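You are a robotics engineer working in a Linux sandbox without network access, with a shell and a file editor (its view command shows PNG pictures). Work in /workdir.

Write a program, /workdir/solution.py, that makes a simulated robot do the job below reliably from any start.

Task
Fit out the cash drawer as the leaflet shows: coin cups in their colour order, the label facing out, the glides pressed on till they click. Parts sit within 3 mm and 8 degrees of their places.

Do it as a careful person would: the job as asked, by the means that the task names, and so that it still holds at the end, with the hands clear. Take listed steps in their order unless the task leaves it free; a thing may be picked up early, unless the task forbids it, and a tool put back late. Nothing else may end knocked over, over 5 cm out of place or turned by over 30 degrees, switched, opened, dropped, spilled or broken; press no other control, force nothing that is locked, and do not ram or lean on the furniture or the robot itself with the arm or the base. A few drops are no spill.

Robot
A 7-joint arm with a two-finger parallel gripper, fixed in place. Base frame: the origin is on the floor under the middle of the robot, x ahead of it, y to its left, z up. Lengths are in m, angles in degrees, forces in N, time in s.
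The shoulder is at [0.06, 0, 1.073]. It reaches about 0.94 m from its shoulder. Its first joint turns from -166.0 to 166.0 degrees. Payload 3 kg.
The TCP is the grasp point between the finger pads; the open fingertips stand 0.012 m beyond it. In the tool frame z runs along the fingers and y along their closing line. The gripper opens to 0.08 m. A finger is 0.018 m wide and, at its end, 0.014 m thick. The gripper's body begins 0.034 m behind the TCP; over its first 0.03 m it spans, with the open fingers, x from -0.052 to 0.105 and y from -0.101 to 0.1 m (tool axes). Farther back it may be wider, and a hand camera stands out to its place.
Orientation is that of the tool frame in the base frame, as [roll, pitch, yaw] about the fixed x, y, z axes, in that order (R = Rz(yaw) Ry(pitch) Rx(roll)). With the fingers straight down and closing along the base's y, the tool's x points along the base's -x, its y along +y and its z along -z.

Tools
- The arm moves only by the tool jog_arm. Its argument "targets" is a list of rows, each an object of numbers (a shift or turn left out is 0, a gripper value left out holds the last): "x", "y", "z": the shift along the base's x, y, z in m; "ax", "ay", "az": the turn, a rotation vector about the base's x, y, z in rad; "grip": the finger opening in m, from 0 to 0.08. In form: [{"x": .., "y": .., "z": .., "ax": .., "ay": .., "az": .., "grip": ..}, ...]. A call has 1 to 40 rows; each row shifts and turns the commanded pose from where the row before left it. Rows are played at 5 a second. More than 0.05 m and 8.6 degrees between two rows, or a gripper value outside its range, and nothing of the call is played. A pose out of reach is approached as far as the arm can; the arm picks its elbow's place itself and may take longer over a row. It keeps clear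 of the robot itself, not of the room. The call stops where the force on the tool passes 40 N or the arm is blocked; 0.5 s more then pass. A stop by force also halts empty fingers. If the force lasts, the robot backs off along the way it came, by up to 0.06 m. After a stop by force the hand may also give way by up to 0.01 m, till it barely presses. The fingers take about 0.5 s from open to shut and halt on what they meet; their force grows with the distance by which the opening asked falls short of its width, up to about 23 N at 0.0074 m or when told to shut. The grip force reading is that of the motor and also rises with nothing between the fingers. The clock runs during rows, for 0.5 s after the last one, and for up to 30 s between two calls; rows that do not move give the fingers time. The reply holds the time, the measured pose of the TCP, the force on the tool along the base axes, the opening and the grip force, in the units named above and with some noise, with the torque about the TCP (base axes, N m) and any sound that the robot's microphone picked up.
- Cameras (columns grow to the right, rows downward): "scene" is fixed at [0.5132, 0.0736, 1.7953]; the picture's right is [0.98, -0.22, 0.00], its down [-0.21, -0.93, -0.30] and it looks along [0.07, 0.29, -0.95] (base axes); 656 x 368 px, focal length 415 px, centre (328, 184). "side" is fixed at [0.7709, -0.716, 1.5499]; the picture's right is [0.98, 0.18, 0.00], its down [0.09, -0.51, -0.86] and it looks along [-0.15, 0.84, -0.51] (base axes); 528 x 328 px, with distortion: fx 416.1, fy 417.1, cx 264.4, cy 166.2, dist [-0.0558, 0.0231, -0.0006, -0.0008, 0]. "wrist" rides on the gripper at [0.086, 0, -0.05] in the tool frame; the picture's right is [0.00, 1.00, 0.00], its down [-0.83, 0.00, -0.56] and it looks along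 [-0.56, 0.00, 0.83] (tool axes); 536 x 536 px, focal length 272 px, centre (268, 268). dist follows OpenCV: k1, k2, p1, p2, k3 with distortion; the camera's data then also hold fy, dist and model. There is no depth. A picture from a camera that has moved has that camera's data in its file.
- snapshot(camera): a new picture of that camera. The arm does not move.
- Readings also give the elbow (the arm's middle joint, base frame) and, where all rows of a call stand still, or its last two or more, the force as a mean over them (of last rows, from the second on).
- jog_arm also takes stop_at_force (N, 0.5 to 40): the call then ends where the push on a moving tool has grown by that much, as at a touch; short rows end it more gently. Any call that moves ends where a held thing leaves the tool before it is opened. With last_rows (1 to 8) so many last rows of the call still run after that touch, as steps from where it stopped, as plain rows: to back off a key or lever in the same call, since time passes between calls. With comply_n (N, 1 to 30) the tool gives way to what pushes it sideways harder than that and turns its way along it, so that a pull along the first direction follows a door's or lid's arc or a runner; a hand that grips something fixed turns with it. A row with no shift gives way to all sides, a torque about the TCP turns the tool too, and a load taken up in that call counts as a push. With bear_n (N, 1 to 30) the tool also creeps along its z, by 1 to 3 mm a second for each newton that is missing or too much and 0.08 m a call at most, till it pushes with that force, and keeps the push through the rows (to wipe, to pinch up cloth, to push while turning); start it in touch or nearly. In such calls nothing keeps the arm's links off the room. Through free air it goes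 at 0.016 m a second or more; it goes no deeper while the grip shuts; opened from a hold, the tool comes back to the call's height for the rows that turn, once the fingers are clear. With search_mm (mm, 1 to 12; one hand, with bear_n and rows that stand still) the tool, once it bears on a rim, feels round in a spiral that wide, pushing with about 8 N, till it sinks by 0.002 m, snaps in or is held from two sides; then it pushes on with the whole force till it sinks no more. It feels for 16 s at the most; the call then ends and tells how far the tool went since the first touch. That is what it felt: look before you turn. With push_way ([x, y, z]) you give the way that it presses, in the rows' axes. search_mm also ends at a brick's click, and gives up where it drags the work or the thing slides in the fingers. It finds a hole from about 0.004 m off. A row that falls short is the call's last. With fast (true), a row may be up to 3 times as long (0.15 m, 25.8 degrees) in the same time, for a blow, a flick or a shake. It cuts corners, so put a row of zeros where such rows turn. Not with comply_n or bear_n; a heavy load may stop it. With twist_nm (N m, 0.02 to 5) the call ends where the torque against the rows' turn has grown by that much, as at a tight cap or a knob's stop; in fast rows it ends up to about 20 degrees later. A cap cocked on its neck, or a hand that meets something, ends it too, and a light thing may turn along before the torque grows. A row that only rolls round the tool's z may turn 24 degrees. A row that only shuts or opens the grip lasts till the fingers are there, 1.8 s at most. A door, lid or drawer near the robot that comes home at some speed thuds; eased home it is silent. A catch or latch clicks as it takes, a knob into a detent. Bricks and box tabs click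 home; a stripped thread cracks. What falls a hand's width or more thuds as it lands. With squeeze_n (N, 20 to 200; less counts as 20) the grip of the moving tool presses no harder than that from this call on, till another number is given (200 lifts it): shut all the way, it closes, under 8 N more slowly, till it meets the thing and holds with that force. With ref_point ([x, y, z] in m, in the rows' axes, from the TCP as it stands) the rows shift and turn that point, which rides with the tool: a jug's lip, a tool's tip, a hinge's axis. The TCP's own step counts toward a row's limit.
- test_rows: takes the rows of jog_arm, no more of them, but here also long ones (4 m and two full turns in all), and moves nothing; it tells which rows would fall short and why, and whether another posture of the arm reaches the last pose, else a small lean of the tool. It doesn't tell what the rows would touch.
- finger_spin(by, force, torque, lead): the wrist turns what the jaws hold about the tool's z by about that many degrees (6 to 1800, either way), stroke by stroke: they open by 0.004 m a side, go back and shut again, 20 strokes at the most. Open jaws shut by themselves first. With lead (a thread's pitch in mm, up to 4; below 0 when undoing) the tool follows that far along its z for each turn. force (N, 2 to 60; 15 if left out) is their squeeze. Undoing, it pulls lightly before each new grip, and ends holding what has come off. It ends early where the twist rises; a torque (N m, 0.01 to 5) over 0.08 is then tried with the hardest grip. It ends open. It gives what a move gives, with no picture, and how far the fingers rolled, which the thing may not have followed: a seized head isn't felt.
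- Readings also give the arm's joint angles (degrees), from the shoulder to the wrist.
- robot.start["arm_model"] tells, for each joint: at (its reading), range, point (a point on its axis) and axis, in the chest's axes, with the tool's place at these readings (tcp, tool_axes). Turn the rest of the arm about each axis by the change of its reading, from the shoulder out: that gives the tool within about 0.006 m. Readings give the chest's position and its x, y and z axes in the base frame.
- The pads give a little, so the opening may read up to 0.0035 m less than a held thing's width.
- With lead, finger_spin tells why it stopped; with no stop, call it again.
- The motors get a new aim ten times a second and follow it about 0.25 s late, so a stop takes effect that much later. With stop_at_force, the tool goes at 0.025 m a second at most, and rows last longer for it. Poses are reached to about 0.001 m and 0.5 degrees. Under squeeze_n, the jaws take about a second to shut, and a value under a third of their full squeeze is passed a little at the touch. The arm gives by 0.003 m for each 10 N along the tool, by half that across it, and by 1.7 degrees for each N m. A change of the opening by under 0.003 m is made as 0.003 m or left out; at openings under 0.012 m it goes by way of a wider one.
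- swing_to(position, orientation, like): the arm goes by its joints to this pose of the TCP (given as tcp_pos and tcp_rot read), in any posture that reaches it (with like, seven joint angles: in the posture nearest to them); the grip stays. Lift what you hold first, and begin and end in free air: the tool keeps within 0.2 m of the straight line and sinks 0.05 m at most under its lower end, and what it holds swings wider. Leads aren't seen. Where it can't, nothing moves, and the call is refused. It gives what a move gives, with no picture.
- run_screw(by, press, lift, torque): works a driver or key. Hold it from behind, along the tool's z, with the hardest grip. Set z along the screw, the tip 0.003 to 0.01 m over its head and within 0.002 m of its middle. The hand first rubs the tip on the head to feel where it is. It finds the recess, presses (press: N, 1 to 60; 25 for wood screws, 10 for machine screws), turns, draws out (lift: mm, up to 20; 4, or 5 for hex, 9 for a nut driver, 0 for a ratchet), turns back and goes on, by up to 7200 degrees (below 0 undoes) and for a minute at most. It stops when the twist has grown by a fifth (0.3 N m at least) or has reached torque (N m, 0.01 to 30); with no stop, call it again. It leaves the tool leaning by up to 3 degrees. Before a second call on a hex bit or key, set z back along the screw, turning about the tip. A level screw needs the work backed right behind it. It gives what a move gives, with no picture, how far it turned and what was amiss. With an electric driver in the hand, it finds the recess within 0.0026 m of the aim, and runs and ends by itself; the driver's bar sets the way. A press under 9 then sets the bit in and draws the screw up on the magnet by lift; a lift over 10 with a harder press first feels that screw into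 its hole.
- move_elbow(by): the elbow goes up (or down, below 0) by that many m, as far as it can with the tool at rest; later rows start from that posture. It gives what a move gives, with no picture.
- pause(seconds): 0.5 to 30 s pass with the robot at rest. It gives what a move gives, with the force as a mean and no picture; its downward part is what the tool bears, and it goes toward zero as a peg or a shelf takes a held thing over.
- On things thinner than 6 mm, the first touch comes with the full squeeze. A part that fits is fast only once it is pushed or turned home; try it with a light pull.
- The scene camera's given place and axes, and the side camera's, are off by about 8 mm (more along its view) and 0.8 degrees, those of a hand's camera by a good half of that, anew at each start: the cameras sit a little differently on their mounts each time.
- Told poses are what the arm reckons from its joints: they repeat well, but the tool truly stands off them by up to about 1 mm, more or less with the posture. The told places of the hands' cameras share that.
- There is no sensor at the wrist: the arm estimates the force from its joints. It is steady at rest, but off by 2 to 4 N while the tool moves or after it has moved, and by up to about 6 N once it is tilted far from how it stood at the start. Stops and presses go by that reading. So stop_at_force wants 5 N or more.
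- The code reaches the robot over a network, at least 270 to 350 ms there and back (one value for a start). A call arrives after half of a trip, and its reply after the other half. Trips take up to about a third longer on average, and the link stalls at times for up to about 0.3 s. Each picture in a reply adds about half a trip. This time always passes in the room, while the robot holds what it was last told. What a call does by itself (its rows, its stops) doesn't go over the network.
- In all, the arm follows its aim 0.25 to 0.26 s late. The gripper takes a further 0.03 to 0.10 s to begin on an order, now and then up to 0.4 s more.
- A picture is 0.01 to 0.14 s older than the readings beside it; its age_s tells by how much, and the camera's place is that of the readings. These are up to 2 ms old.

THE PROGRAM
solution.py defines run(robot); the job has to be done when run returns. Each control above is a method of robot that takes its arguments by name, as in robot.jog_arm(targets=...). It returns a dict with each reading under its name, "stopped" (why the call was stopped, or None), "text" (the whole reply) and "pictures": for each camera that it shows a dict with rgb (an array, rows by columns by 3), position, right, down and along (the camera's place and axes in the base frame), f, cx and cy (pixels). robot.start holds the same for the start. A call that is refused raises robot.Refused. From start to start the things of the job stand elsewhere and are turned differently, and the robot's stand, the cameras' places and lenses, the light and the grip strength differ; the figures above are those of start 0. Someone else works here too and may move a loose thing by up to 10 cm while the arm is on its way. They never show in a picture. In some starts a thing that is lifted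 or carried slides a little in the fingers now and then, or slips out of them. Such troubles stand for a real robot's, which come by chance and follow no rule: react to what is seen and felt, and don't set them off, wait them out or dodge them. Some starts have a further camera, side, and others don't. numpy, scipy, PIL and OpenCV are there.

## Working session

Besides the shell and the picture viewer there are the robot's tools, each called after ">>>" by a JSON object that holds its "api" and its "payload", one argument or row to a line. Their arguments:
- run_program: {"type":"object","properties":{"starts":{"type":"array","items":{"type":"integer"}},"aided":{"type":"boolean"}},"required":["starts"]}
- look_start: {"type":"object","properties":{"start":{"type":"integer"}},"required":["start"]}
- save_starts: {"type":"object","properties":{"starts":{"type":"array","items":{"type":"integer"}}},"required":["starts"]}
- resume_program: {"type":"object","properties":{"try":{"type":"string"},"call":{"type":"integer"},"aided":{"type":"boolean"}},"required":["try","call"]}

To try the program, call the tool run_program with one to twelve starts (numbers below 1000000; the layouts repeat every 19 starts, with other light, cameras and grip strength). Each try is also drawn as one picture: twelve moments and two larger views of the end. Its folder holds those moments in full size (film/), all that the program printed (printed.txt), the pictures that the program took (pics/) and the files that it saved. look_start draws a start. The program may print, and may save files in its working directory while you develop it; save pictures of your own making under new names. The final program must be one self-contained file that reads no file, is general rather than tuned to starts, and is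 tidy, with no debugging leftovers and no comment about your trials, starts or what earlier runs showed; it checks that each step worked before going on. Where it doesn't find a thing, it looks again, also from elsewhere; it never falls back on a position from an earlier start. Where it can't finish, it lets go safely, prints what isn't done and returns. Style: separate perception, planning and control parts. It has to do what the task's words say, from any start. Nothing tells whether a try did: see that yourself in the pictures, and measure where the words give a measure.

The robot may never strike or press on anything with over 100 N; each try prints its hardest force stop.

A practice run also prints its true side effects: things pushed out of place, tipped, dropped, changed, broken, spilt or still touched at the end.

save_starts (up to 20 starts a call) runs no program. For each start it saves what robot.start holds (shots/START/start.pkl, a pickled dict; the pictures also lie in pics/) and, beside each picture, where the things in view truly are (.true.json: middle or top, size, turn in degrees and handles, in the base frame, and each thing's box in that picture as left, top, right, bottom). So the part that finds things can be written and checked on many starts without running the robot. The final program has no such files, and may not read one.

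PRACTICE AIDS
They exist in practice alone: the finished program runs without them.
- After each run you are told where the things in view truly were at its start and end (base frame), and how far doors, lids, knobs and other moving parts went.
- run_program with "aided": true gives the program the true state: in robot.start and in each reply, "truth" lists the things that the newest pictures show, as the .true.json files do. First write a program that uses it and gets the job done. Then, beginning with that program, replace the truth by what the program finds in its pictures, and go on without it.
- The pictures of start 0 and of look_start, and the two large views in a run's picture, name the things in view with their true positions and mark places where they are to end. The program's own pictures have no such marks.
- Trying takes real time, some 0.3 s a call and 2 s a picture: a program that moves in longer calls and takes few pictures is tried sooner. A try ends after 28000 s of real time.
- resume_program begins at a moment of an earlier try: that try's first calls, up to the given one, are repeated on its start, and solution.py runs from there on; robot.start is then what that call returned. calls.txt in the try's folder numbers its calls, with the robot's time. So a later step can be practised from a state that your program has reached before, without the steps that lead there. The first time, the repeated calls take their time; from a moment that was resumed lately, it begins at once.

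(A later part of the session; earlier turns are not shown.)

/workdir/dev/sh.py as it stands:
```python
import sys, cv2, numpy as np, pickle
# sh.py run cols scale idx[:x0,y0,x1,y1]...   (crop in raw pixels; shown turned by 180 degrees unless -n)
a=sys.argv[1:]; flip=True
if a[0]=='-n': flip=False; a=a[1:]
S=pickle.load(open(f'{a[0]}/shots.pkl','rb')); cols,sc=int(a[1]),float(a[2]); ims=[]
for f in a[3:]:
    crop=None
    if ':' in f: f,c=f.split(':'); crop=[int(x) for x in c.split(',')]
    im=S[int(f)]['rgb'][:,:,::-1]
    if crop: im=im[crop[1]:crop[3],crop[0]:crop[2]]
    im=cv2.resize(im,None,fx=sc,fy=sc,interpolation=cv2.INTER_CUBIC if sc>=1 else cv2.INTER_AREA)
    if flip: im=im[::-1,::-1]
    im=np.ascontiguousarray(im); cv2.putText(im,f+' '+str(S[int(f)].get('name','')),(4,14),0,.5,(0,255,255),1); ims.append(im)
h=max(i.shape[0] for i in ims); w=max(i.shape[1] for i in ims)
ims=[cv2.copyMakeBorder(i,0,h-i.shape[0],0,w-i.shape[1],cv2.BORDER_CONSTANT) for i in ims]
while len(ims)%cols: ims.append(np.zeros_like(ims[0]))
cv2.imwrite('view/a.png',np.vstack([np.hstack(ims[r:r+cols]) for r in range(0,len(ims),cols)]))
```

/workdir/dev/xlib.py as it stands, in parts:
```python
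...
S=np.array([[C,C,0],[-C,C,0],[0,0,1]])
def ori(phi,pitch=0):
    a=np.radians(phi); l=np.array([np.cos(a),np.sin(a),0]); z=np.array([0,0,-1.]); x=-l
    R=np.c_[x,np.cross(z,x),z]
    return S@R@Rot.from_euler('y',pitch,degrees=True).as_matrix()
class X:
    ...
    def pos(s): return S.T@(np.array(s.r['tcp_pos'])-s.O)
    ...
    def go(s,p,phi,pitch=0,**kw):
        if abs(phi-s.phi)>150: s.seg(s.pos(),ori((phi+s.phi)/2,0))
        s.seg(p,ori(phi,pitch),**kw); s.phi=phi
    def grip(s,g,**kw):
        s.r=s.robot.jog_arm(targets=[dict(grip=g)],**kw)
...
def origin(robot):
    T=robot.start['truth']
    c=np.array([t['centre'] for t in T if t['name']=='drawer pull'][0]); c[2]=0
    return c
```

```bash
cd /workdir; cat runs/005_start0/printed.txt | grep -v -e '^chest' -e '^elbow' -e '^joint' | cut -c1-260 | head -120
```

```text
go [1.400e-01 1.994e+02 9.007e+02] [179.9, 0.0, -135.1] F [0.3, -0.1, 2.5] [0.16, 0.01, -0.14] op 0.0799 0.1 None 2.9 {}
pause [  0.   198.84 900.6 ] [179.9, 0.1, -135.3] F [0.5, -0.1, 1.5] [0.08, 0.11, -0.12] op 0.0799 0.0 None 4.2 {'mean force': [0.37, 0.01, 1.61]}
pause [  0.   198.84 900.5 ] [179.9, 0.1, -135.3] F [0.4, 0.1, 1.6] [0.07, 0.09, -0.13] op 0.0799 0.1 None 5.5 {'mean force': [0.39, 0.01, 1.61]}
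pause [  0.   198.84 900.5 ] [179.9, 0.1, -135.3] F [0.4, 0.1, 1.7] [0.05, 0.11, -0.13] op 0.0799 0.0 None 6.7 {'mean force': [0.4, 0.01, 1.63]}
pause [  0.   198.84 900.5 ] [179.9, 0.1, -135.3] F [0.6, -0.1, 1.6] [0.07, 0.1, -0.13] op 0.0799 0.0 None 8.0 {'mean force': [0.38, 0.0, 1.62]}
pause [  0.   198.84 900.5 ] [179.9, 0.1, -135.3] F [0.3, 0.0, 1.7] [0.06, 0.08, -0.12] op 0.0799 0.2 None 9.3 {'mean force': [0.4, 0.03, 1.64]}
clock: 9.3
tcp_pos: [0.6126, 0.4566, 0.9005]
tcp_rot: [179.9, 0.1, -135.3]
force: [0.3, 0.0, 1.7]
mean force: [0.4, 0.03, 1.64]
wrist_torque: [0.06, 0.08, -0.12]
opening: 0.0799
finger_force: 0.2
['stopped', 'text', 'taken', 'truth', 'pictures'] [-7.0000e-02  1.1278e+02  9.5030e+02] [ 0.4002  0.3956 -0.8266] [-7.027e-01  7.115e-01  2.000e-04]
['stopped', 'text', 'taken', 'truth', 'pictures'] [-7.0000e-02  1.1278e+02  9.5030e+02] [ 0.4002  0.3956 -0.8267] [-7.027e-01  7.115e-01  2.000e-04]
['stopped', 'text', 'taken', 'truth', 'pictures'] [-7.0000e-02  1.1278e+02  9.5030e+02] [ 0.4002  0.3956 -0.8266] [-7.027e-01  7.115e-01  2.000e-04]
step .2 [  0.   198.84 900.5 ] [179.9, 0.1, -135.3] F [0.5, 0.1, 1.6] [0.07, 0.11, -0.12] op 0.0799 0.0 None 11.6 {}
step .2 [  0.   198.84 900.5 ] [179.9, 0.1, -135.3] F [0.5, 0.0, 1.7] [0.07, 0.1, -0.13] op 0.0799 0.0 None 12.6 {}
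step .2 [  0.   198.84 900.5 ] [179.9, 0.1, -135.3] F [0.3, 0.0, 1.6] [0.07, 0.1, -0.12] op 0.0799 0.0 None 13.6 {}
step .2 [8.500e-01 1.994e+02 9.005e+02] [179.9, 0.1, -135.3] F [-0.6, 0.3, 1.9] [0.05, 0.18, -0.14] op 0.0799 0.0 None 14.6 {}
still [7.8000e-01 1.9947e+02 9.0050e+02] [179.9, 0.1, -135.3] F [-0.6, 0.3, 2.2] [0.04, 0.18, -0.15] op 0.0799 0.1 None 16.0 {'mean force': [-0.59, 0.42, 2.07]}
still [7.8000e-01 1.9947e+02 9.0050e+02] [179.9, 0.1, -135.3] F [-0.6, 0.5, 2.1] [0.03, 0.18, -0.13] op 0.0799 0.1 None 17.4 {'mean force': [-0.59, 0.42, 2.07]}
still [7.8000e-01 1.9947e+02 9.0050e+02] [179.9, 0.1, -135.3] F [-0.7, 0.4, 2.1] [0.03, 0.17, -0.14] op 0.0799 0.2 None 18.7 {'mean force': [-0.61, 0.43, 2.06]}
still [7.8000e-01 1.9947e+02 9.0050e+02] [179.9, 0.1, -135.3] F [-0.6, 0.4, 2.1] [0.02, 0.18, -0.14] op 0.0799 0.1 None 20.1 {'mean force': [-0.62, 0.41, 2.04]}
clock: 20.1
tcp_pos: [0.6136, 0.4565, 0.9005]
tcp_rot: [179.9, 0.1, -135.3]
force: [-0.6, 0.4, 2.1]
mean force: [-0.62, 0.41, 2.04]
wrist_torque: [0.02, 0.18, -0.14]
opening: 0.0799
finger_force: 0.1
shut [6.4000e-01 1.9947e+02 9.0050e+02] [179.9, 0.1, -134.8] F [-0.5, 0.6, 1.5] [0.01, 0.17, -0.09] op 0.0 17.9 None 21.5 {'mean force': [-0.49, 0.65, 1.7]}
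0 shut [6.000e-04 1.995e-01 9.005e-01] [179.9, 0.1, -134.8] [44.4, 40.5, -6.2, 84.6, 5.0, 55.0, -8.4]
above [ -0.99  89.94 821.  ] [-179.8, 0.0, -135.3] F [0.1, 1.3, 0.7] [-0.01, 0.04, -0.07] op 0.0 17.9 None 24.8 {}
pause [ -0.85  90.09 820.5 ] [-179.8, -0.3, -135.3] F [1.0, 1.5, 0.3] [-0.06, 0.15, -0.1] op 0.0 18.5 None 26.6 {'mean force': [0.87, 1.51, 0.32]}
STOP stopped in row 10: the force on the tool changed by as much as was asked; the commanded pose now lies on the row's line, as far along as the tool got
touch [-7.000e-02  8.959e+01  8.053e+02] [179.9, 0.1, -135.3] F [-0.5, -0.3, 2.0] [0.04, 0.11, -0.18] op 0.0 17.9 stopped in row 10: the force on the tool changed by as much as was asked; the commanded pose now lies on the row's line, as far along as the tool 
clock: 29.4
tcp_pos: [0.5353, 0.3794, 0.8053]
tcp_rot: [179.9, 0.1, -135.3]
force: [-0.5, -0.3, 2.0]
wrist_torque: [0.04, 0.11, -0.18]
opening: 0.0
finger_force: 17.9
stopped in row 10: the force on the tool changed by as much as was asked; the commanded pose now lies on the row's line, as far along as the tool got
pause [-1.400e-01  8.966e+01  8.053e+02] [179.9, 0.1, -135.3] F [-0.3, -0.2, 1.7] [0.07, 0.11, -0.18] op 0.0 18.5 None 31.1 {'mean force': [-0.25, -0.16, 1.67]}
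down1 [-7.000e-02  8.973e+01  8.053e+02] [-180.0, 0.1, -135.3] F [-0.6, -0.4, 4.2] [0.0, 0.12, -0.18] op 0.0 17.8 None 32.7 {'mean force': [-0.79, -0.51, 4.03]}
down1 [-7.000e-02  8.973e+01  8.053e+02] [-180.0, 0.1, -135.3] F [-1.4, -1.0, 6.3] [0.06, 0.19, -0.19] op 0.0 18.3 None 34.3 {'mean force': [-1.39, -1.04, 6.36]}
down1 [-1.400e-01  8.980e+01  8.053e+02] [-180.0, 0.1, -135.3] F [-2.1, -1.3, 8.4] [-0.07, 0.12, -0.18] op 0.0 18.6 None 35.9 {'mean force': [-2.05, -1.52, 8.5]}
down1 [-7.000e-02  8.987e+01  8.053e+02] [-180.0, 0.1, -135.3] F [-3.0, -2.0, 10.5] [-0.1, 0.13, -0.19] op 0.0 17.7 None 37.5 {'mean force': [-2.72, -2.07, 10.62]}
down1 [  0.    89.94 805.3 ] [-180.0, 0.1, -135.3] F [-3.3, -2.8, 12.6] [0.03, 0.29, -0.14] op 0.0 18.2 None 39.0 {'mean force': [-3.38, -2.6, 12.73]}
up1 [-7.000e-02  9.001e+01  8.053e+02] [-180.0, 0.1, -135.3] F [-2.8, -1.8, 10.5] [-0.11, 0.14, -0.19] op 0.0 18.1 None 40.6 {'mean force': [-2.66, -2.03, 10.61]}
up1 [  0.    90.09 805.3 ] [-180.0, 0.1, -135.3] F [-2.1, -1.4, 8.5] [-0.07, 0.14, -0.2] op 0.0 18.5 None 42.2 {'mean force': [-1.98, -1.48, 8.53]}
up1 [  0.    90.09 805.3 ] [-180.0, 0.1, -135.3] F [-1.2, -1.0, 6.4] [0.06, 0.21, -0.21] op 0.0 18.2 None 43.8 {'mean force': [-1.32, -1.0, 6.4]}
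up1 [  0.    90.09 805.3 ] [-180.0, 0.1, -135.3] F [-0.7, -0.5, 4.4] [0.02, 0.11, -0.18] op 0.0 18.7 None 45.4 {'mean force': [-0.63, -0.46, 4.4]}
up1 [  0.    90.09 805.3 ] [179.9, 0.1, -135.3] F [-0.3, -0.1, 1.6] [0.05, 0.11, -0.19] op 0.0 18.0 None 47.0 {'mean force': [-0.31, -0.2, 1.99]}
up1 [7.000e-02 8.987e+01 8.062e+02] [179.9, 0.1, -135.3] F [0.4, -0.2, 2.3] [0.06, 0.19, -0.18] op 0.0 17.5 None 48.5 {'mean force': [0.2, -0.17, 2.31]}
up1 [7.000e-02 8.973e+01 8.073e+02] [179.9, 0.1, -135.3] F [0.9, 0.1, 1.8] [0.02, 0.19, -0.19] op 0.0 18.8 None 50.1 {'mean force': [0.79, 0.01, 1.8]}
up1 [7.000e-02 8.987e+01 8.081e+02] [179.9, 0.1, -135.3] F [0.5, 0.2, 1.9] [0.04, 0.13, -0.22] op 0.0 18.3 None 51.7 {'mean force': [0.6, 0.21, 1.82]}
1 divider pre [-0.2123  0.1454  0.7869] [179.5, 0.0, -134.8] [58.8, 44.7, -1.7, 96.2, 2.6, 39.0, 10.4]
divider grip [-212.34  145.31  786.9 ] [179.5, 0.0, -134.8] F [0.0, 0.3, 2.1] [0.03, 0.2, -0.06] op 0.0016 22.9 None 61.8 {'mean force': [0.01, 0.25, 2.0]}
2 divider grip [-0.2123  0.1453  0.7869] [179.5, 0.0, -134.8] [58.8, 44.7, -1.7, 96.2, 2.7, 39.0, 10.4]
divider lift [-211.57  145.38  880.1 ] [179.9, 0.3, -135.3] F [-0.2, 1.1, 1.9] [-0.07, 0.12, -0.28] op 0.0016 23.1 None 66.3 {}
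3 divider held [-0.2117  0.1455  0.88  ] [179.9, 0.3, -135.3] [59.0, 34.8, -2.0, 97.8, 1.5, 47.1, 11.7]
[{'name': 'long divider', 'centre': [0.342, 0.655, 0.767], 'size': [0.284, 0.002, 0.044], 'yaw': 45.0, 'tilt': 0, 'foot_top_z': [0.745, 0.789]}, {'name': 'cross divider', 'centre': [0.426, 0.569, 0.86], 'size': [0.198, 0.002, 0.044], 'yaw': 45.0, 'tilt': 0, 'f
let go [ 20.01 200.32 840.2 ] [-164.9, 0.0, -135.1] F [0.4, 1.7, 2.0] [-0.09, 0.08, -0.22] op 0.0497 0.0 None 74.5 {'mean force': [0.31, 1.79, 2.12]}
, 0.08, -0.22]
opening: 0.0497
finger_force: 0.0
4 label pre [-0.1102  0.0065  0.786 ] [-179.6, 0.2, 135.2] [66.9, 27.8, -15.2, 130.7, 17.3, 23.6, 82.2]
label grip [-110.1     6.29  786.  ] [-179.6, 0.2, 135.2] F [-1.5, 1.2, 1.4] [-0.14, -0.01, -0.04] op 0.0019 23.0 None 86.7 {'mean force': [-1.34, 1.3, 1.45]}
5 label grip [-0.1101  0.0063  0.786 ] [-179.6, 0.2, 135.2] [66.9, 27.8, -15.2, 130.7, 17.3, 23.7, 82.3]
label lift [-110.38    6.29  860.1 ] [179.9, 0.0, 135.2] F [-1.2, 1.2, 0.5] [-0.02, -0.21, -0.07] op 0.0019 22.8 None 90.8 {}
6 label held [-0.1102  0.0064  0.8598] [179.9, 0.0, 135.2] [70.1, 17.1, -19.6, 132.9, 11.0, 31.3, 86.7]
[{'name': 'cash label', 'centre': [0.399, 0.399, 0.838], 'size': [0.05, 0.002, 0.038], 'yaw': -45.0, 'tilt': 0, 'foot_top_z': [0.819, 0.857]}]
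let go [-100.48  248.55  857.5 ] [-168.5, 0.1, 135.2] F [-0.9, 0.9, 1.2] [-0.06, -0.18, -0.06] op 0.0497 0.0 None 98.5 {'mean force': [-0.92, 0.84, 1.24]}
 -0.18, -0.06]
opening: 0.0497
finger_force: 0.0
7 pull pre [ 6.000e-04 -1.390e-02  7.746e-01] [-180.0, 0.3, 135.2] [58.0, 28.3, -17.4, 133.7, 22.9, 20.6, 65.7]
pull grip [ 3.500e-01 -1.266e+01  7.750e+02] [179.8, 0.3, 135.5] F [1.4, 2.2, 1.4] [0.06, -0.24, 0.08] op 0.007 23.0 None 110.1 {'mean force': [0.78, 1.65, 1.83]}
8 pull grip [ 4.00e-04 -1.27e-02  7.75e-01] [179.9, 0.3, 135.5] [57.9, 28.3, -17.4, 133.6, 22.9, 20.5, 65.5]
pull lift [-1.400e-01 -1.598e+01  8.595e+02] [-179.8, -0.1, 134.8] F [1.0, 0.9, -0.2] [-0.08, 0.21, -0.14] op 0.007 23.1 None 114.4 {}
9 pull held [-0.     -0.016   0.8594] [-179.8, -0.1, 134.7] [63.5, 15.3, -25.0, 136.5, 12.9, 30.5, 73.3]
[{'name': 'drawer pull', 'centre': [0.47, 0.314, 0.843], 'size': [0.076, 0.038, 0.029], 'yaw': -46.0, 'tilt': 5, 'foot_top_z': [0.827, 0.86]}]
let go [-90.37 159.38 829.8 ] [-164.9, 0.1, 135.3] F [0.8, 0.0, 0.4] [-0.02, 0.11, -0.09] op 0.0497 0.1 None 122.0 {'mean force': [0.86, 0.04, 0.24]}
, 0.11, -0.09]
opening: 0.0497
finger_force: 0.1
10 lock pre [0.1097 0.0061 0.7907] [-179.7, -0.1, 135.2] [47.9, 30.9, -19.9, 125.1, 22.2, 27.6, 55.5]
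lock grip [109.81   6.15 790.7 ] [-179.8, -0.1, 135.2] F [0.3, 0.6, 1.0] [0.03, 0.03, -0.14] op 0.0035 22.7 None 132.9 {'mean force': [0.12, 0.59, 0.85]}
11 lock grip [0.1097 0.0061 0.7907] [-179.8, -0.1, 135.2] [47.9, 30.9, -19.9, 125.1, 22.2, 27.6, 55.5]
lock lift [110.38   6.15 859.8 ] [-179.8, -0.1, 134.8] F [-0.2, -0.1, 1.1] [0.03, 0.1, -0.15] op 0.0035 22.8 None 136.8 {}
12 lock held [0.1103 0.0064 0.8596] [-179.8, -0.1, 134.8] [51.5, 21.7, -24.7, 126.7, 15.8, 34.7, 60.4]
[{'name': 'drawer lock', 'centre': [0.552, 0.241, 0.836], 'size': [0.03, 0.02, 0.044], 'yaw': -45.0, 'tilt': 0, 'foot_top_z': [0.814, 0.858]}]
let go [100.06 200.46 829.3 ] [-165.1, -0.2, 134.9] F [-1.3, 1.5, 3.5] [-0.06, -0.11, 0.03] op 0.0497 0.0 None 144.4 {'mean force': [-0.98, 1.48, 3.07]}
 -0.11, 0.03]
opening: 0.0497
finger_force: 0.0
13 laid [1.000e-04 2.001e-01 9.504e-01] [179.8, -20.1, -135.0] [42.2, 59.2, -5.2, 41.4, 2.6, 99.4, -6.3]
14 laid [-0.0997  0.1901  0.8248] [-179.9, 0.1, -135.1] [51.5, 45.4, -4.7, 88.3, 4.5, 46.4, 0.2]
15 laid [-0.0998  0.2705  0.825 ] [-179.9, 0.1, -135.1] [49.6, 63.8, -4.1, 54.2, 4.1, 62.0, 1.0]
16 laid [-4.000e-04  1.895e-01  8.254e-01] [-179.8, -0.2, -134.5] [43.2, 45.7, -4.4, 87.6, 4.0, 47.0, -8.1]
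17 laid [-1.000e-04  2.698e-01  8.248e-01] [180.0, 0.2, -135.0] [42.0, 64.2, -3.7, 53.4, 3.8, 62.3, -6.3]
18 laid [0.1007 0.1905 0.8249] [179.7, -0.3, -135.1] [36.0, 49.1, -5.7, 81.4, 5.9, 50.1, -16.6]
19 laid [0.1    0.27   0.8247] [-179.9, 0.0, -135.1] [34.9, 72.4, -5.0, 38.4, 5.0, 69.3, -13.3]
20 slots [0.1091 0.0705 0.8244] [-179.9, 0.0, -135.1] [33.8, 31.7, -5.7, 113.5, 5.0, 35.0, -20.0]
21 slots [1.000e-04 6.930e-02 8.255e-01] [-179.9, 0.0, -135.0] [43.9, 28.6, -5.4, 118.8, 4.6, 32.7, -9.6]
22 slots [-0.11    0.0702  0.8243] [-179.8, 0.0, -135.1] [52.8, 28.5, -3.6, 119.2, 2.9, 32.4, 2.3]
```

```bash
cd /workdir; python3 dev/sh.py runs/005_start0 4 .9 3 6 9 12 13 14 17 21
```

```text
(no output)
```

View /workdir/view/a.png

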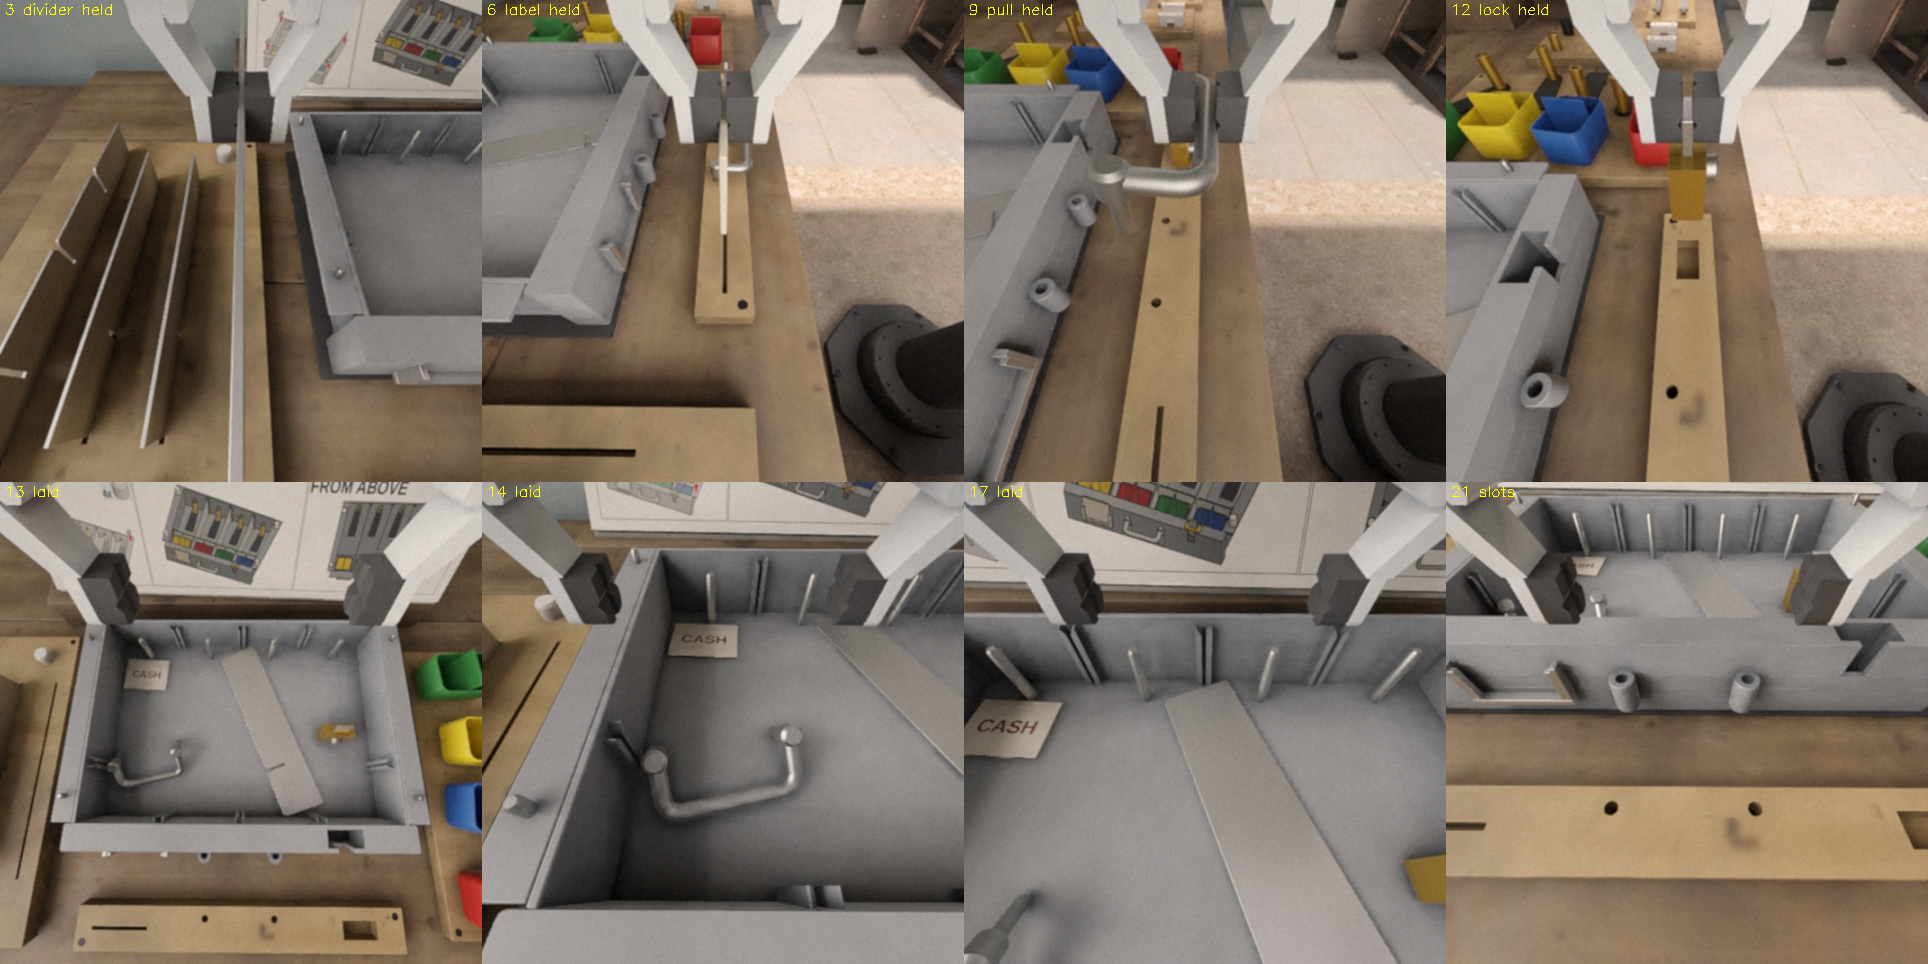

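```bash
cd /workdir; cat dev/xlib.py > solution.py; cat >> solution.py <<'E'
def run(robot):
    x=X(robot,origin(robot))
    st={}
    def ang():
        R=Rot.from_euler('xyz',x.r['tcp_rot'],degrees=True).as_matrix()
        return np.degrees(S.T@Rot.from_matrix(R@ori(x.phi).T).as_rotvec())
    def step(d,n=1,still=2,w=(0,0,0)):
        D=S@np.array(d)/1000/n; W=S@np.radians(w)/n
        x.r=robot.jog_arm(targets=[dict(x=D[0],y=D[1],z=D[2],ax=W[0],ay=W[1],az=W[2])]*n+[{}]*still); st['c']=st['c']+d
        print(d,'cmd',*['%.2f'%a for a in st['c']],'err',*['%.2f'%a for a in (x.pos()*1000-st['p']-st['c'])],'ang',*['%.2f'%a for a in ang()],'F',x.r['force'])
    x.go([0,.16,.87],90); x.r=robot.pause(seconds=1); st['p']=x.pos()*1000; st['c']=np.zeros(3)
    for d in [(.2,0,0)]*6+[(-.2,0,0)]*8+[(0,.2,0)]*6+[(0,-.2,0)]*8: step(np.array(d))
    for d in [(0,0,-5)]*3+[(0,0,-1)]*3+[(.2,0,-1)]*4+[(-.2,0,-1)]*6+[(0,.2,-1)]*4+[(0,-.2,-1)]*4: step(np.array(d))
    for d in [(0,0,10),(0,0,-10),(5,0,0),(-5,0,0),(-5,0,0),(5,0,0),(0,5,0),(0,-5,0),(0,-5,0),(0,5,0)]: step(np.array(d),3)
    for w in [(0,0,.2)]*4+[(0,0,-.2)]*5+[(.2,0,0)]*4: step(np.zeros(3),w=w)
E
```

```text
(no output)
```

>>> {"api": "run_program", "payload": {
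  "starts": [0],
  "aided": true
}}

```text
start 0: the program ran to its end; ended at 112 s after 77 calls; force stops 0; side effects: none; picture: runs/006_start0/film.png
truly, at the start (base frame, m): long divider middle [0.342, 0.655, 0.767], turned 45.0 degrees; cross divider middle [0.425, 0.569, 0.767], turned 45.0 degrees; cross divider middle [0.397, 0.598, 0.767], turned 45.0 degrees; cross divider middle [0.368, 0.626, 0.767], turned 45.0 degrees; yellow coin cup middle [0.772, 0.267, 0.775], turned -48.0 degrees; note weight middle [0.759, 0.128, 0.77], turned 31.0 degrees; red coin cup middle [0.664, 0.172, 0.775], turned -45.0 degrees; note weight middle [0.813, 0.154, 0.77], turned 46.0 degrees; green coin cup middle [0.812, 0.326, 0.775], turned -44.0 degrees; note weight middle [0.847, 0.197, 0.77], turned -133.0 degrees; blue coin cup middle [0.72, 0.226, 0.775], turned -55.0 degrees; note weight middle [0.886, 0.266, 0.77], turned -166.0 degrees; drawer lock middle [0.552, 0.241, 0.767], turned -45.0 degrees; drawer pull middle [0.472, 0.316, 0.759], turned -45.0 degrees; cash label middle [0.398, 0.398, 0.764], turned -45.0 degrees; drawer glide middle [0.238, 0.603, 0.764], turned -8.0 degrees
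truly, at the end (base frame, m): long divider middle [0.342, 0.655, 0.767], turned 45.0 degrees; cross divider middle [0.425, 0.569, 0.767], turned 45.0 degrees; cross divider middle [0.397, 0.598, 0.767], turned 45.0 degrees; cross divider middle [0.368, 0.626, 0.767], turned 45.0 degrees; yellow coin cup middle [0.772, 0.267, 0.775], turned -48.0 degrees; note weight middle [0.759, 0.128, 0.77], turned 31.0 degrees; red coin cup middle [0.664, 0.172, 0.775], turned -45.0 degrees; note weight middle [0.813, 0.154, 0.77], turned 46.0 degrees; green coin cup middle [0.812, 0.326, 0.775], turned -44.0 degrees; note weight middle [0.847, 0.197, 0.77], turned -133.0 degrees; blue coin cup middle [0.72, 0.226, 0.775], turned -55.0 degrees; note weight middle [0.886, 0.266, 0.77], turned -166.0 degrees; drawer lock middle [0.552, 0.241, 0.767], turned -45.0 degrees; drawer pull middle [0.472, 0.316, 0.759], turned -45.0 degrees; cash label middle [0.398, 0.398, 0.764], turned -45.0 degrees; drawer glide middle [0.238, 0.603, 0.764], turned -8.0 degrees
0 F [1.5, 1.0, 2.4]
[ 0.  -0.2 -1. ] cmd -0.80 0.20 -33.00 err 0.02 1.14 0.20 ang 0.10 -0.00 0.00 F [1.4, 1.9, 2.6]
[ 0.  -0.2 -1. ] cmd -0.80 0.00 -34.00 err 0.09 0.71 -0.30 ang 0.10 -0.00 0.00 F [0.5, 2.4, 1.3]
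[ 0.  -0.2 -1. ] cmd -0.80 -0.20 -35.00 err 0.16 0.84 -0.30 ang 0.20 -0.00 0.00 F [0.9, 2.2, 1.9]
[ 0.  -0.2 -1. ] cmd -0.80 -0.40 -36.00 err 0.31 1.04 -0.20 ang 0.20 -0.00 0.00 F [0.0, 2.1, 2.8]
[ 0  0 10] cmd -0.80 -0.40 -26.00 err 0.09 0.68 -0.20 ang 0.20 -0.00 0.00 F [-0.3, 0.4, 2.2]
[  0   0 -10] cmd -0.80 -0.40 -36.00 err 0.02 0.75 -0.30 ang 0.10 -0.00 0.00 F [0.5, 0.6, 2.0]
[5 0 0] cmd 4.20 -0.40 -36.00 err 0.25 0.47 -0.20 ang 0.10 0.00 0.10 F [0.3, 2.6, 1.7]
[-5  0  0] cmd -0.80 -0.40 -36.00 err 0.52 0.82 -0.50 ang 0.10 -0.00 0.00 F [0.2, 1.0, 1.8]
[-5  0  0] cmd -5.80 -0.40 -36.00 err -0.14 1.11 -0.40 ang 0.10 0.00 0.10 F [-0.3, -0.2, 0.8]
[5 0 0] cmd -0.80 -0.40 -36.00 err 0.52 0.54 -0.30 ang 0.20 0.00 0.00 F [-0.2, 0.8, 1.8]
[0 5 0] cmd -0.80 4.60 -36.00 err 0.02 0.70 0.40 ang 0.10 0.00 0.00 F [-0.4, 0.5, 2.0]
[ 0 -5  0] cmd -0.80 -0.40 -36.00 err 0.66 0.54 0.00 ang 0.10 0.00 0.00 F [0.6, 2.7, 1.2]
[ 0 -5  0] cmd -0.80 -5.40 -36.00 err 0.09 0.31 0.10 ang 0.20 0.00 0.00 F [1.1, 3.2, 0.6]
[0 5 0] cmd -0.80 -0.40 -36.00 err 0.31 0.75 -0.10 ang 0.10 0.00 0.00 F [-0.3, 1.1, 2.8]
[0. 0. 0.] cmd -0.80 -0.40 -36.00 err 0.31 0.89 0.00 ang 0.10 0.00 0.00 F [-0.4, 1.3, 2.7]
[0. 0. 0.] cmd -0.80 -0.40 -36.00 err 0.38 0.82 0.00 ang 0.10 0.00 0.60 F [-0.1, 0.5, 1.2]
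[0. 0. 0.] cmd -0.80 -0.40 -36.00 err 0.38 0.82 0.00 ang 0.10 0.00 0.50 F [-0.2, 0.6, 1.3]
[0. 0. 0.] cmd -0.80 -0.40 -36.00 err 0.38 0.82 0.00 ang 0.10 0.00 0.50 F [-0.2, 0.7, 1.3]
[0. 0. 0.] cmd -0.80 -0.40 -36.00 err 0.31 0.75 0.00 ang 0.10 0.00 0.50 F [-0.1, 0.5, 1.4]
[0. 0. 0.] cmd -0.80 -0.40 -36.00 err 0.38 0.82 0.00 ang 0.10 0.00 0.50 F [-0.1, 0.7, 1.3]
[0. 0. 0.] cmd -0.80 -0.40 -36.00 err 0.31 0.75 0.00 ang 0.10 0.00 0.00 F [-0.3, 0.1, 1.1]
[0. 0. 0.] cmd -0.80 -0.40 -36.00 err 0.31 0.75 0.00 ang 0.10 0.00 0.00 F [-0.3, 0.0, 1.3]
[0. 0. 0.] cmd -0.80 -0.40 -36.00 err 0.38 0.82 0.00 ang 0.10 0.00 0.00 F [-0.4, 0.1, 1.3]
[0. 0. 0.] cmd -0.80 -0.40 -36.00 err 0.38 0.82 0.00 ang 0.10 0.00 0.00 F [-0.4, 0.1, 1.2]
[0. 0. 0.] cmd -0.80 -0.40 -36.00 err 0.31 0.75 0.00 ang 0.10 0.00 0.00 F [-0.5, 0.1, 1.2]
[0. 0. 0.] cmd -0.80 -0.40 -36.00 err 0.38 0.68 0.00 ang 0.60 0.20 0.00 F [0.1, 0.0, 0.9]
[0. 0. 0.] cmd -0.80 -0.40 -36.00 err 0.31 0.61 0.00 ang 0.80 -0.20 -0.00 F [0.0, -1.1, -0.3]
```

```bash
cd /workdir; head -52 runs/006_start0/printed.txt
```

```text
[0.2 0.  0. ] cmd 0.20 0.00 0.00 err -0.20 0.00 -0.10 ang 0.10 0.00 0.00 F [2.4, 0.8, 2.1]
[0.2 0.  0. ] cmd 0.40 0.00 0.00 err -0.40 0.00 -0.10 ang 0.10 0.00 0.00 F [2.3, 0.7, 2.2]
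[0.2 0.  0. ] cmd 0.60 0.00 0.00 err -0.53 0.07 -0.10 ang 0.20 0.00 0.00 F [2.3, 0.7, 2.2]
[0.2 0.  0. ] cmd 0.80 0.00 0.00 err -0.52 0.42 0.00 ang 0.10 0.00 0.00 F [2.3, 1.1, 1.8]
[0.2 0.  0. ] cmd 1.00 0.00 0.00 err -0.72 0.42 0.10 ang 0.10 0.00 0.00 F [2.3, 1.2, 1.7]
[0.2 0.  0. ] cmd 1.20 0.00 0.00 err -0.92 0.42 0.10 ang 0.10 0.00 0.10 F [2.4, 1.2, 1.7]
[-0.2  0.   0. ] cmd 1.00 0.00 0.00 err -0.65 0.49 0.10 ang 0.10 0.00 0.00 F [2.3, 1.1, 1.5]
[-0.2  0.   0. ] cmd 0.80 0.00 0.00 err -0.52 0.42 0.10 ang 0.10 0.00 0.00 F [2.2, 1.1, 1.6]
[-0.2  0.   0. ] cmd 0.60 0.00 0.00 err -0.32 0.42 0.10 ang 0.10 0.00 0.00 F [2.2, 0.9, 1.7]
[-0.2  0.   0. ] cmd 0.40 0.00 0.00 err -0.12 0.42 0.10 ang 0.10 0.00 0.00 F [2.4, 1.2, 1.6]
[-0.2  0.   0. ] cmd 0.20 0.00 0.00 err 0.08 0.42 0.10 ang 0.10 0.00 0.00 F [2.3, 1.1, 1.5]
[-0.2  0.   0. ] cmd 0.00 0.00 0.00 err 0.28 0.42 0.10 ang 0.10 0.00 0.00 F [2.2, 1.2, 1.5]
[-0.2  0.   0. ] cmd -0.20 0.00 0.00 err 0.48 0.42 0.10 ang 0.10 0.00 0.00 F [2.2, 1.2, 1.6]
[-0.2  0.   0. ] cmd -0.40 0.00 0.00 err -0.02 0.14 0.20 ang 0.20 0.00 0.10 F [1.0, 2.0, 1.6]
[0.  0.2 0. ] cmd -0.40 0.20 0.00 err -0.02 -0.06 0.20 ang 0.10 -0.00 0.00 F [1.1, 1.9, 1.6]
[0.  0.2 0. ] cmd -0.40 0.40 0.00 err -0.02 -0.26 0.20 ang 0.10 -0.00 0.00 F [0.9, 2.0, 1.5]
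[0.  0.2 0. ] cmd -0.40 0.60 0.00 err 0.26 0.81 0.10 ang 0.10 -0.00 0.00 F [-0.1, 1.6, 1.6]
[0.  0.2 0. ] cmd -0.40 0.80 0.00 err 0.33 0.68 0.10 ang 0.10 -0.00 0.00 F [-0.1, 1.6, 1.8]
[0.  0.2 0. ] cmd -0.40 1.00 0.00 err 0.33 0.48 0.10 ang 0.20 -0.00 0.00 F [-0.2, 1.5, 1.7]
[0.  0.2 0. ] cmd -0.40 1.20 0.00 err 0.33 0.28 0.10 ang 0.20 -0.00 0.00 F [-0.2, 1.5, 1.7]
[ 0.  -0.2  0. ] cmd -0.40 1.00 0.00 err 0.33 0.48 0.10 ang 0.10 -0.00 0.00 F [-0.1, 1.6, 1.7]
[ 0.  -0.2  0. ] cmd -0.40 0.80 0.00 err 0.33 0.68 0.10 ang 0.20 -0.00 0.00 F [-0.1, 1.6, 1.7]
[ 0.  -0.2  0. ] cmd -0.40 0.60 0.00 err 0.26 0.81 0.10 ang 0.10 -0.00 0.00 F [-0.2, 1.6, 1.7]
[ 0.  -0.2  0. ] cmd -0.40 0.40 0.00 err 0.26 1.16 0.10 ang 0.20 -0.00 0.00 F [-0.1, 1.5, 1.8]
[ 0.  -0.2  0. ] cmd -0.40 0.20 0.00 err 0.19 1.28 0.10 ang 0.10 -0.00 0.00 F [-0.1, 1.6, 1.7]
[ 0.  -0.2  0. ] cmd -0.40 0.00 0.00 err 0.05 0.35 -0.10 ang 0.10 -0.00 0.00 F [0.5, 2.2, 0.2]
[ 0.  -0.2  0. ] cmd -0.40 -0.20 0.00 err -0.02 0.62 -0.10 ang 0.20 -0.00 0.00 F [0.6, 2.2, 0.2]
[ 0.  -0.2  0. ] cmd -0.40 -0.40 0.00 err -0.02 0.82 -0.10 ang 0.10 -0.00 0.00 F [0.7, 2.1, 0.3]
[ 0  0 -5] cmd -0.40 -0.40 -5.00 err 0.19 0.89 -0.30 ang 0.20 -0.00 0.00 F [-0.8, 0.4, 1.3]
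[ 0  0 -5] cmd -0.40 -0.40 -10.00 err -0.02 0.68 -0.10 ang 0.10 -0.00 0.00 F [-0.6, 1.4, 1.6]
[ 0  0 -5] cmd -0.40 -0.40 -15.00 err 0.12 0.82 -0.10 ang 0.10 -0.00 0.00 F [-1.0, 1.6, 1.3]
[ 0  0 -1] cmd -0.40 -0.40 -16.00 err 0.12 0.82 0.10 ang 0.10 -0.00 0.00 F [-0.9, 1.8, 0.8]
[ 0  0 -1] cmd -0.40 -0.40 -17.00 err -0.02 0.82 -0.10 ang 0.10 -0.00 0.00 F [0.0, 1.6, 0.9]
[ 0  0 -1] cmd -0.40 -0.40 -18.00 err 0.12 0.82 -0.10 ang 0.20 -0.00 0.00 F [0.1, 1.4, 1.7]
[ 0.2  0.  -1. ] cmd -0.20 -0.40 -19.00 err -0.01 0.75 -0.10 ang 0.20 -0.00 0.00 F [0.0, 1.9, 1.2]
[ 0.2  0.  -1. ] cmd 0.00 -0.40 -20.00 err -0.28 0.82 -0.10 ang 0.20 -0.00 0.00 F [0.1, 2.6, 1.6]
[ 0.2  0.  -1. ] cmd 0.20 -0.40 -21.00 err -0.41 0.61 0.00 ang 0.20 -0.00 0.00 F [0.2, 1.6, 1.6]
[ 0.2  0.  -1. ] cmd 0.40 -0.40 -22.00 err -0.61 0.89 -0.20 ang 0.20 -0.00 0.00 F [-0.1, 1.0, 1.1]
[-0.2  0.  -1. ] cmd 0.20 -0.40 -23.00 err -0.34 0.68 -0.10 ang 0.20 -0.00 0.00 F [-0.5, 0.7, 1.0]
[-0.2  0.  -1. ] cmd 0.00 -0.40 -24.00 err -0.42 0.68 0.10 ang 0.20 -0.00 0.00 F [0.0, 0.6, 1.5]
[-0.2  0.  -1. ] cmd -0.20 -0.40 -25.00 err -0.08 0.68 0.10 ang 0.10 -0.00 0.00 F [0.7, 1.3, 1.3]
[-0.2  0.  -1. ] cmd -0.40 -0.40 -26.00 err 0.19 0.89 0.10 ang 0.10 -0.00 0.00 F [0.3, 1.4, 1.2]
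[-0.2  0.  -1. ] cmd -0.60 -0.40 -27.00 err 0.46 0.82 0.30 ang 0.10 -0.00 0.00 F [0.6, 0.6, 1.3]
[-0.2  0.  -1. ] cmd -0.80 -0.40 -28.00 err 0.52 0.82 0.30 ang 0.10 -0.00 0.00 F [1.1, 1.1, 2.3]
[ 0.   0.2 -1. ] cmd -0.80 -0.20 -29.00 err 0.52 0.77 0.20 ang 0.10 -0.00 0.00 F [1.1, 1.3, 3.9]
[ 0.   0.2 -1. ] cmd -0.80 0.00 -30.00 err 0.52 0.57 0.20 ang 0.10 -0.00 0.00 F [1.2, 0.6, 2.5]
[ 0.   0.2 -1. ] cmd -0.80 0.20 -31.00 err 0.66 0.22 0.40 ang 0.10 -0.00 0.00 F [1.0, 1.1, 2.0]
[ 0.   0.2 -1. ] cmd -0.80 0.40 -32.00 err -0.05 0.87 0.30 ang 0.10 -0.00 0.00 F [1.5, 1.0, 2.4]
[ 0.  -0.2 -1. ] cmd -0.80 0.20 -33.00 err 0.02 1.14 0.20 ang 0.10 -0.00 0.00 F [1.4, 1.9, 2.6]
[ 0.  -0.2 -1. ] cmd -0.80 0.00 -34.00 err 0.09 0.71 -0.30 ang 0.10 -0.00 0.00 F [0.5, 2.4, 1.3]
[ 0.  -0.2 -1. ] cmd -0.80 -0.20 -35.00 err 0.16 0.84 -0.30 ang 0.20 -0.00 0.00 F [0.9, 2.2, 1.9]
[ 0.  -0.2 -1. ] cmd -0.80 -0.40 -36.00 err 0.31 1.04 -0.20 ang 0.20 -0.00 0.00 F [0.0, 2.1, 2.8]
```

```bash
cd /workdir; cat dev/xlib.py > solution.py; cat >> solution.py <<'E'
def run(robot):
    x=X(robot,origin(robot))
    def things(name,cam='wrist'):
        x.r=robot.pause(seconds=.5)
        T=robot.snapshot(camera=cam)['truth']
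        return [(S.T@(np.array(t['centre'])-x.O),t['yaw']+45,t['tilt']) for t in T if t['name']==name]
    def rel(tag,name):
        T=things(name)
        if not T: print(tag,name,'unseen',x.r['opening']); return
        p,yaw,tilt=min(T,key=lambda t:np.linalg.norm(t[0]-x.pos()))
        d=ori(x.phi).T@S@(p-x.pos())*1000
        print(tag,name,'tool',*['%.1f'%a for a in d],'yaw',round(yaw-x.phi),'tilt',tilt,'op',x.r['opening'],x.r['finger_force'],'t',x.r['clock'],[l for l in x.r['text'].split('\n') if 'sound' in l])
    def trip(name,p,phi,z,dest,dphi):
        x.go([p[0],p[1],.88],phi); x.go([p[0],p[1],z],phi,step=.01,stop_at_force=10)
        x.grip(0); rel('grip',name)
        x.go([p[0],p[1],.86],phi,step=.015); rel('lift',name)
        x.go([dest[0],dest[1],.86],phi+dphi,step=.02); rel('there',name)
        x.go([p[0],p[1],.86],phi,step=.02); rel('back',name)
        x.go([p[0],p[1],z+.001],phi,step=.01,stop_at_force=10); x.grip(.025)
        x.go([p[0],p[1],.88],phi)
    x.grip(.025)
    x.go([0,.1,1.0],90)
    trip('cross divider',(-.212,.146),90,.787,(0.0,.2),0)
    trip('long divider',(-.332,.148),90,.787,(0.0,.15),-90)
    for name in ('red coin cup','blue coin cup'):
        x.go([.2,.1,.95],90)
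        T=things(name); p,yaw,_=T[0]; print('seen',name,p.round(3),yaw)
        phi=(yaw+90)%180
        x.go([p[0],p[1],.88],phi); T=things(name)
        if T: p,yaw,_=T[0]; print('seen',name,p.round(3),yaw); phi=(yaw+90)%180
        trip(name,p,phi,.801,(0,.13),0)
    trip('drawer lock',(.110,.006),0,.791,(.09,.09),0)
    trip('cash label',(-.110,.006),0,.786,(-.09,.08),0)
E
```

```text
(no output)
```

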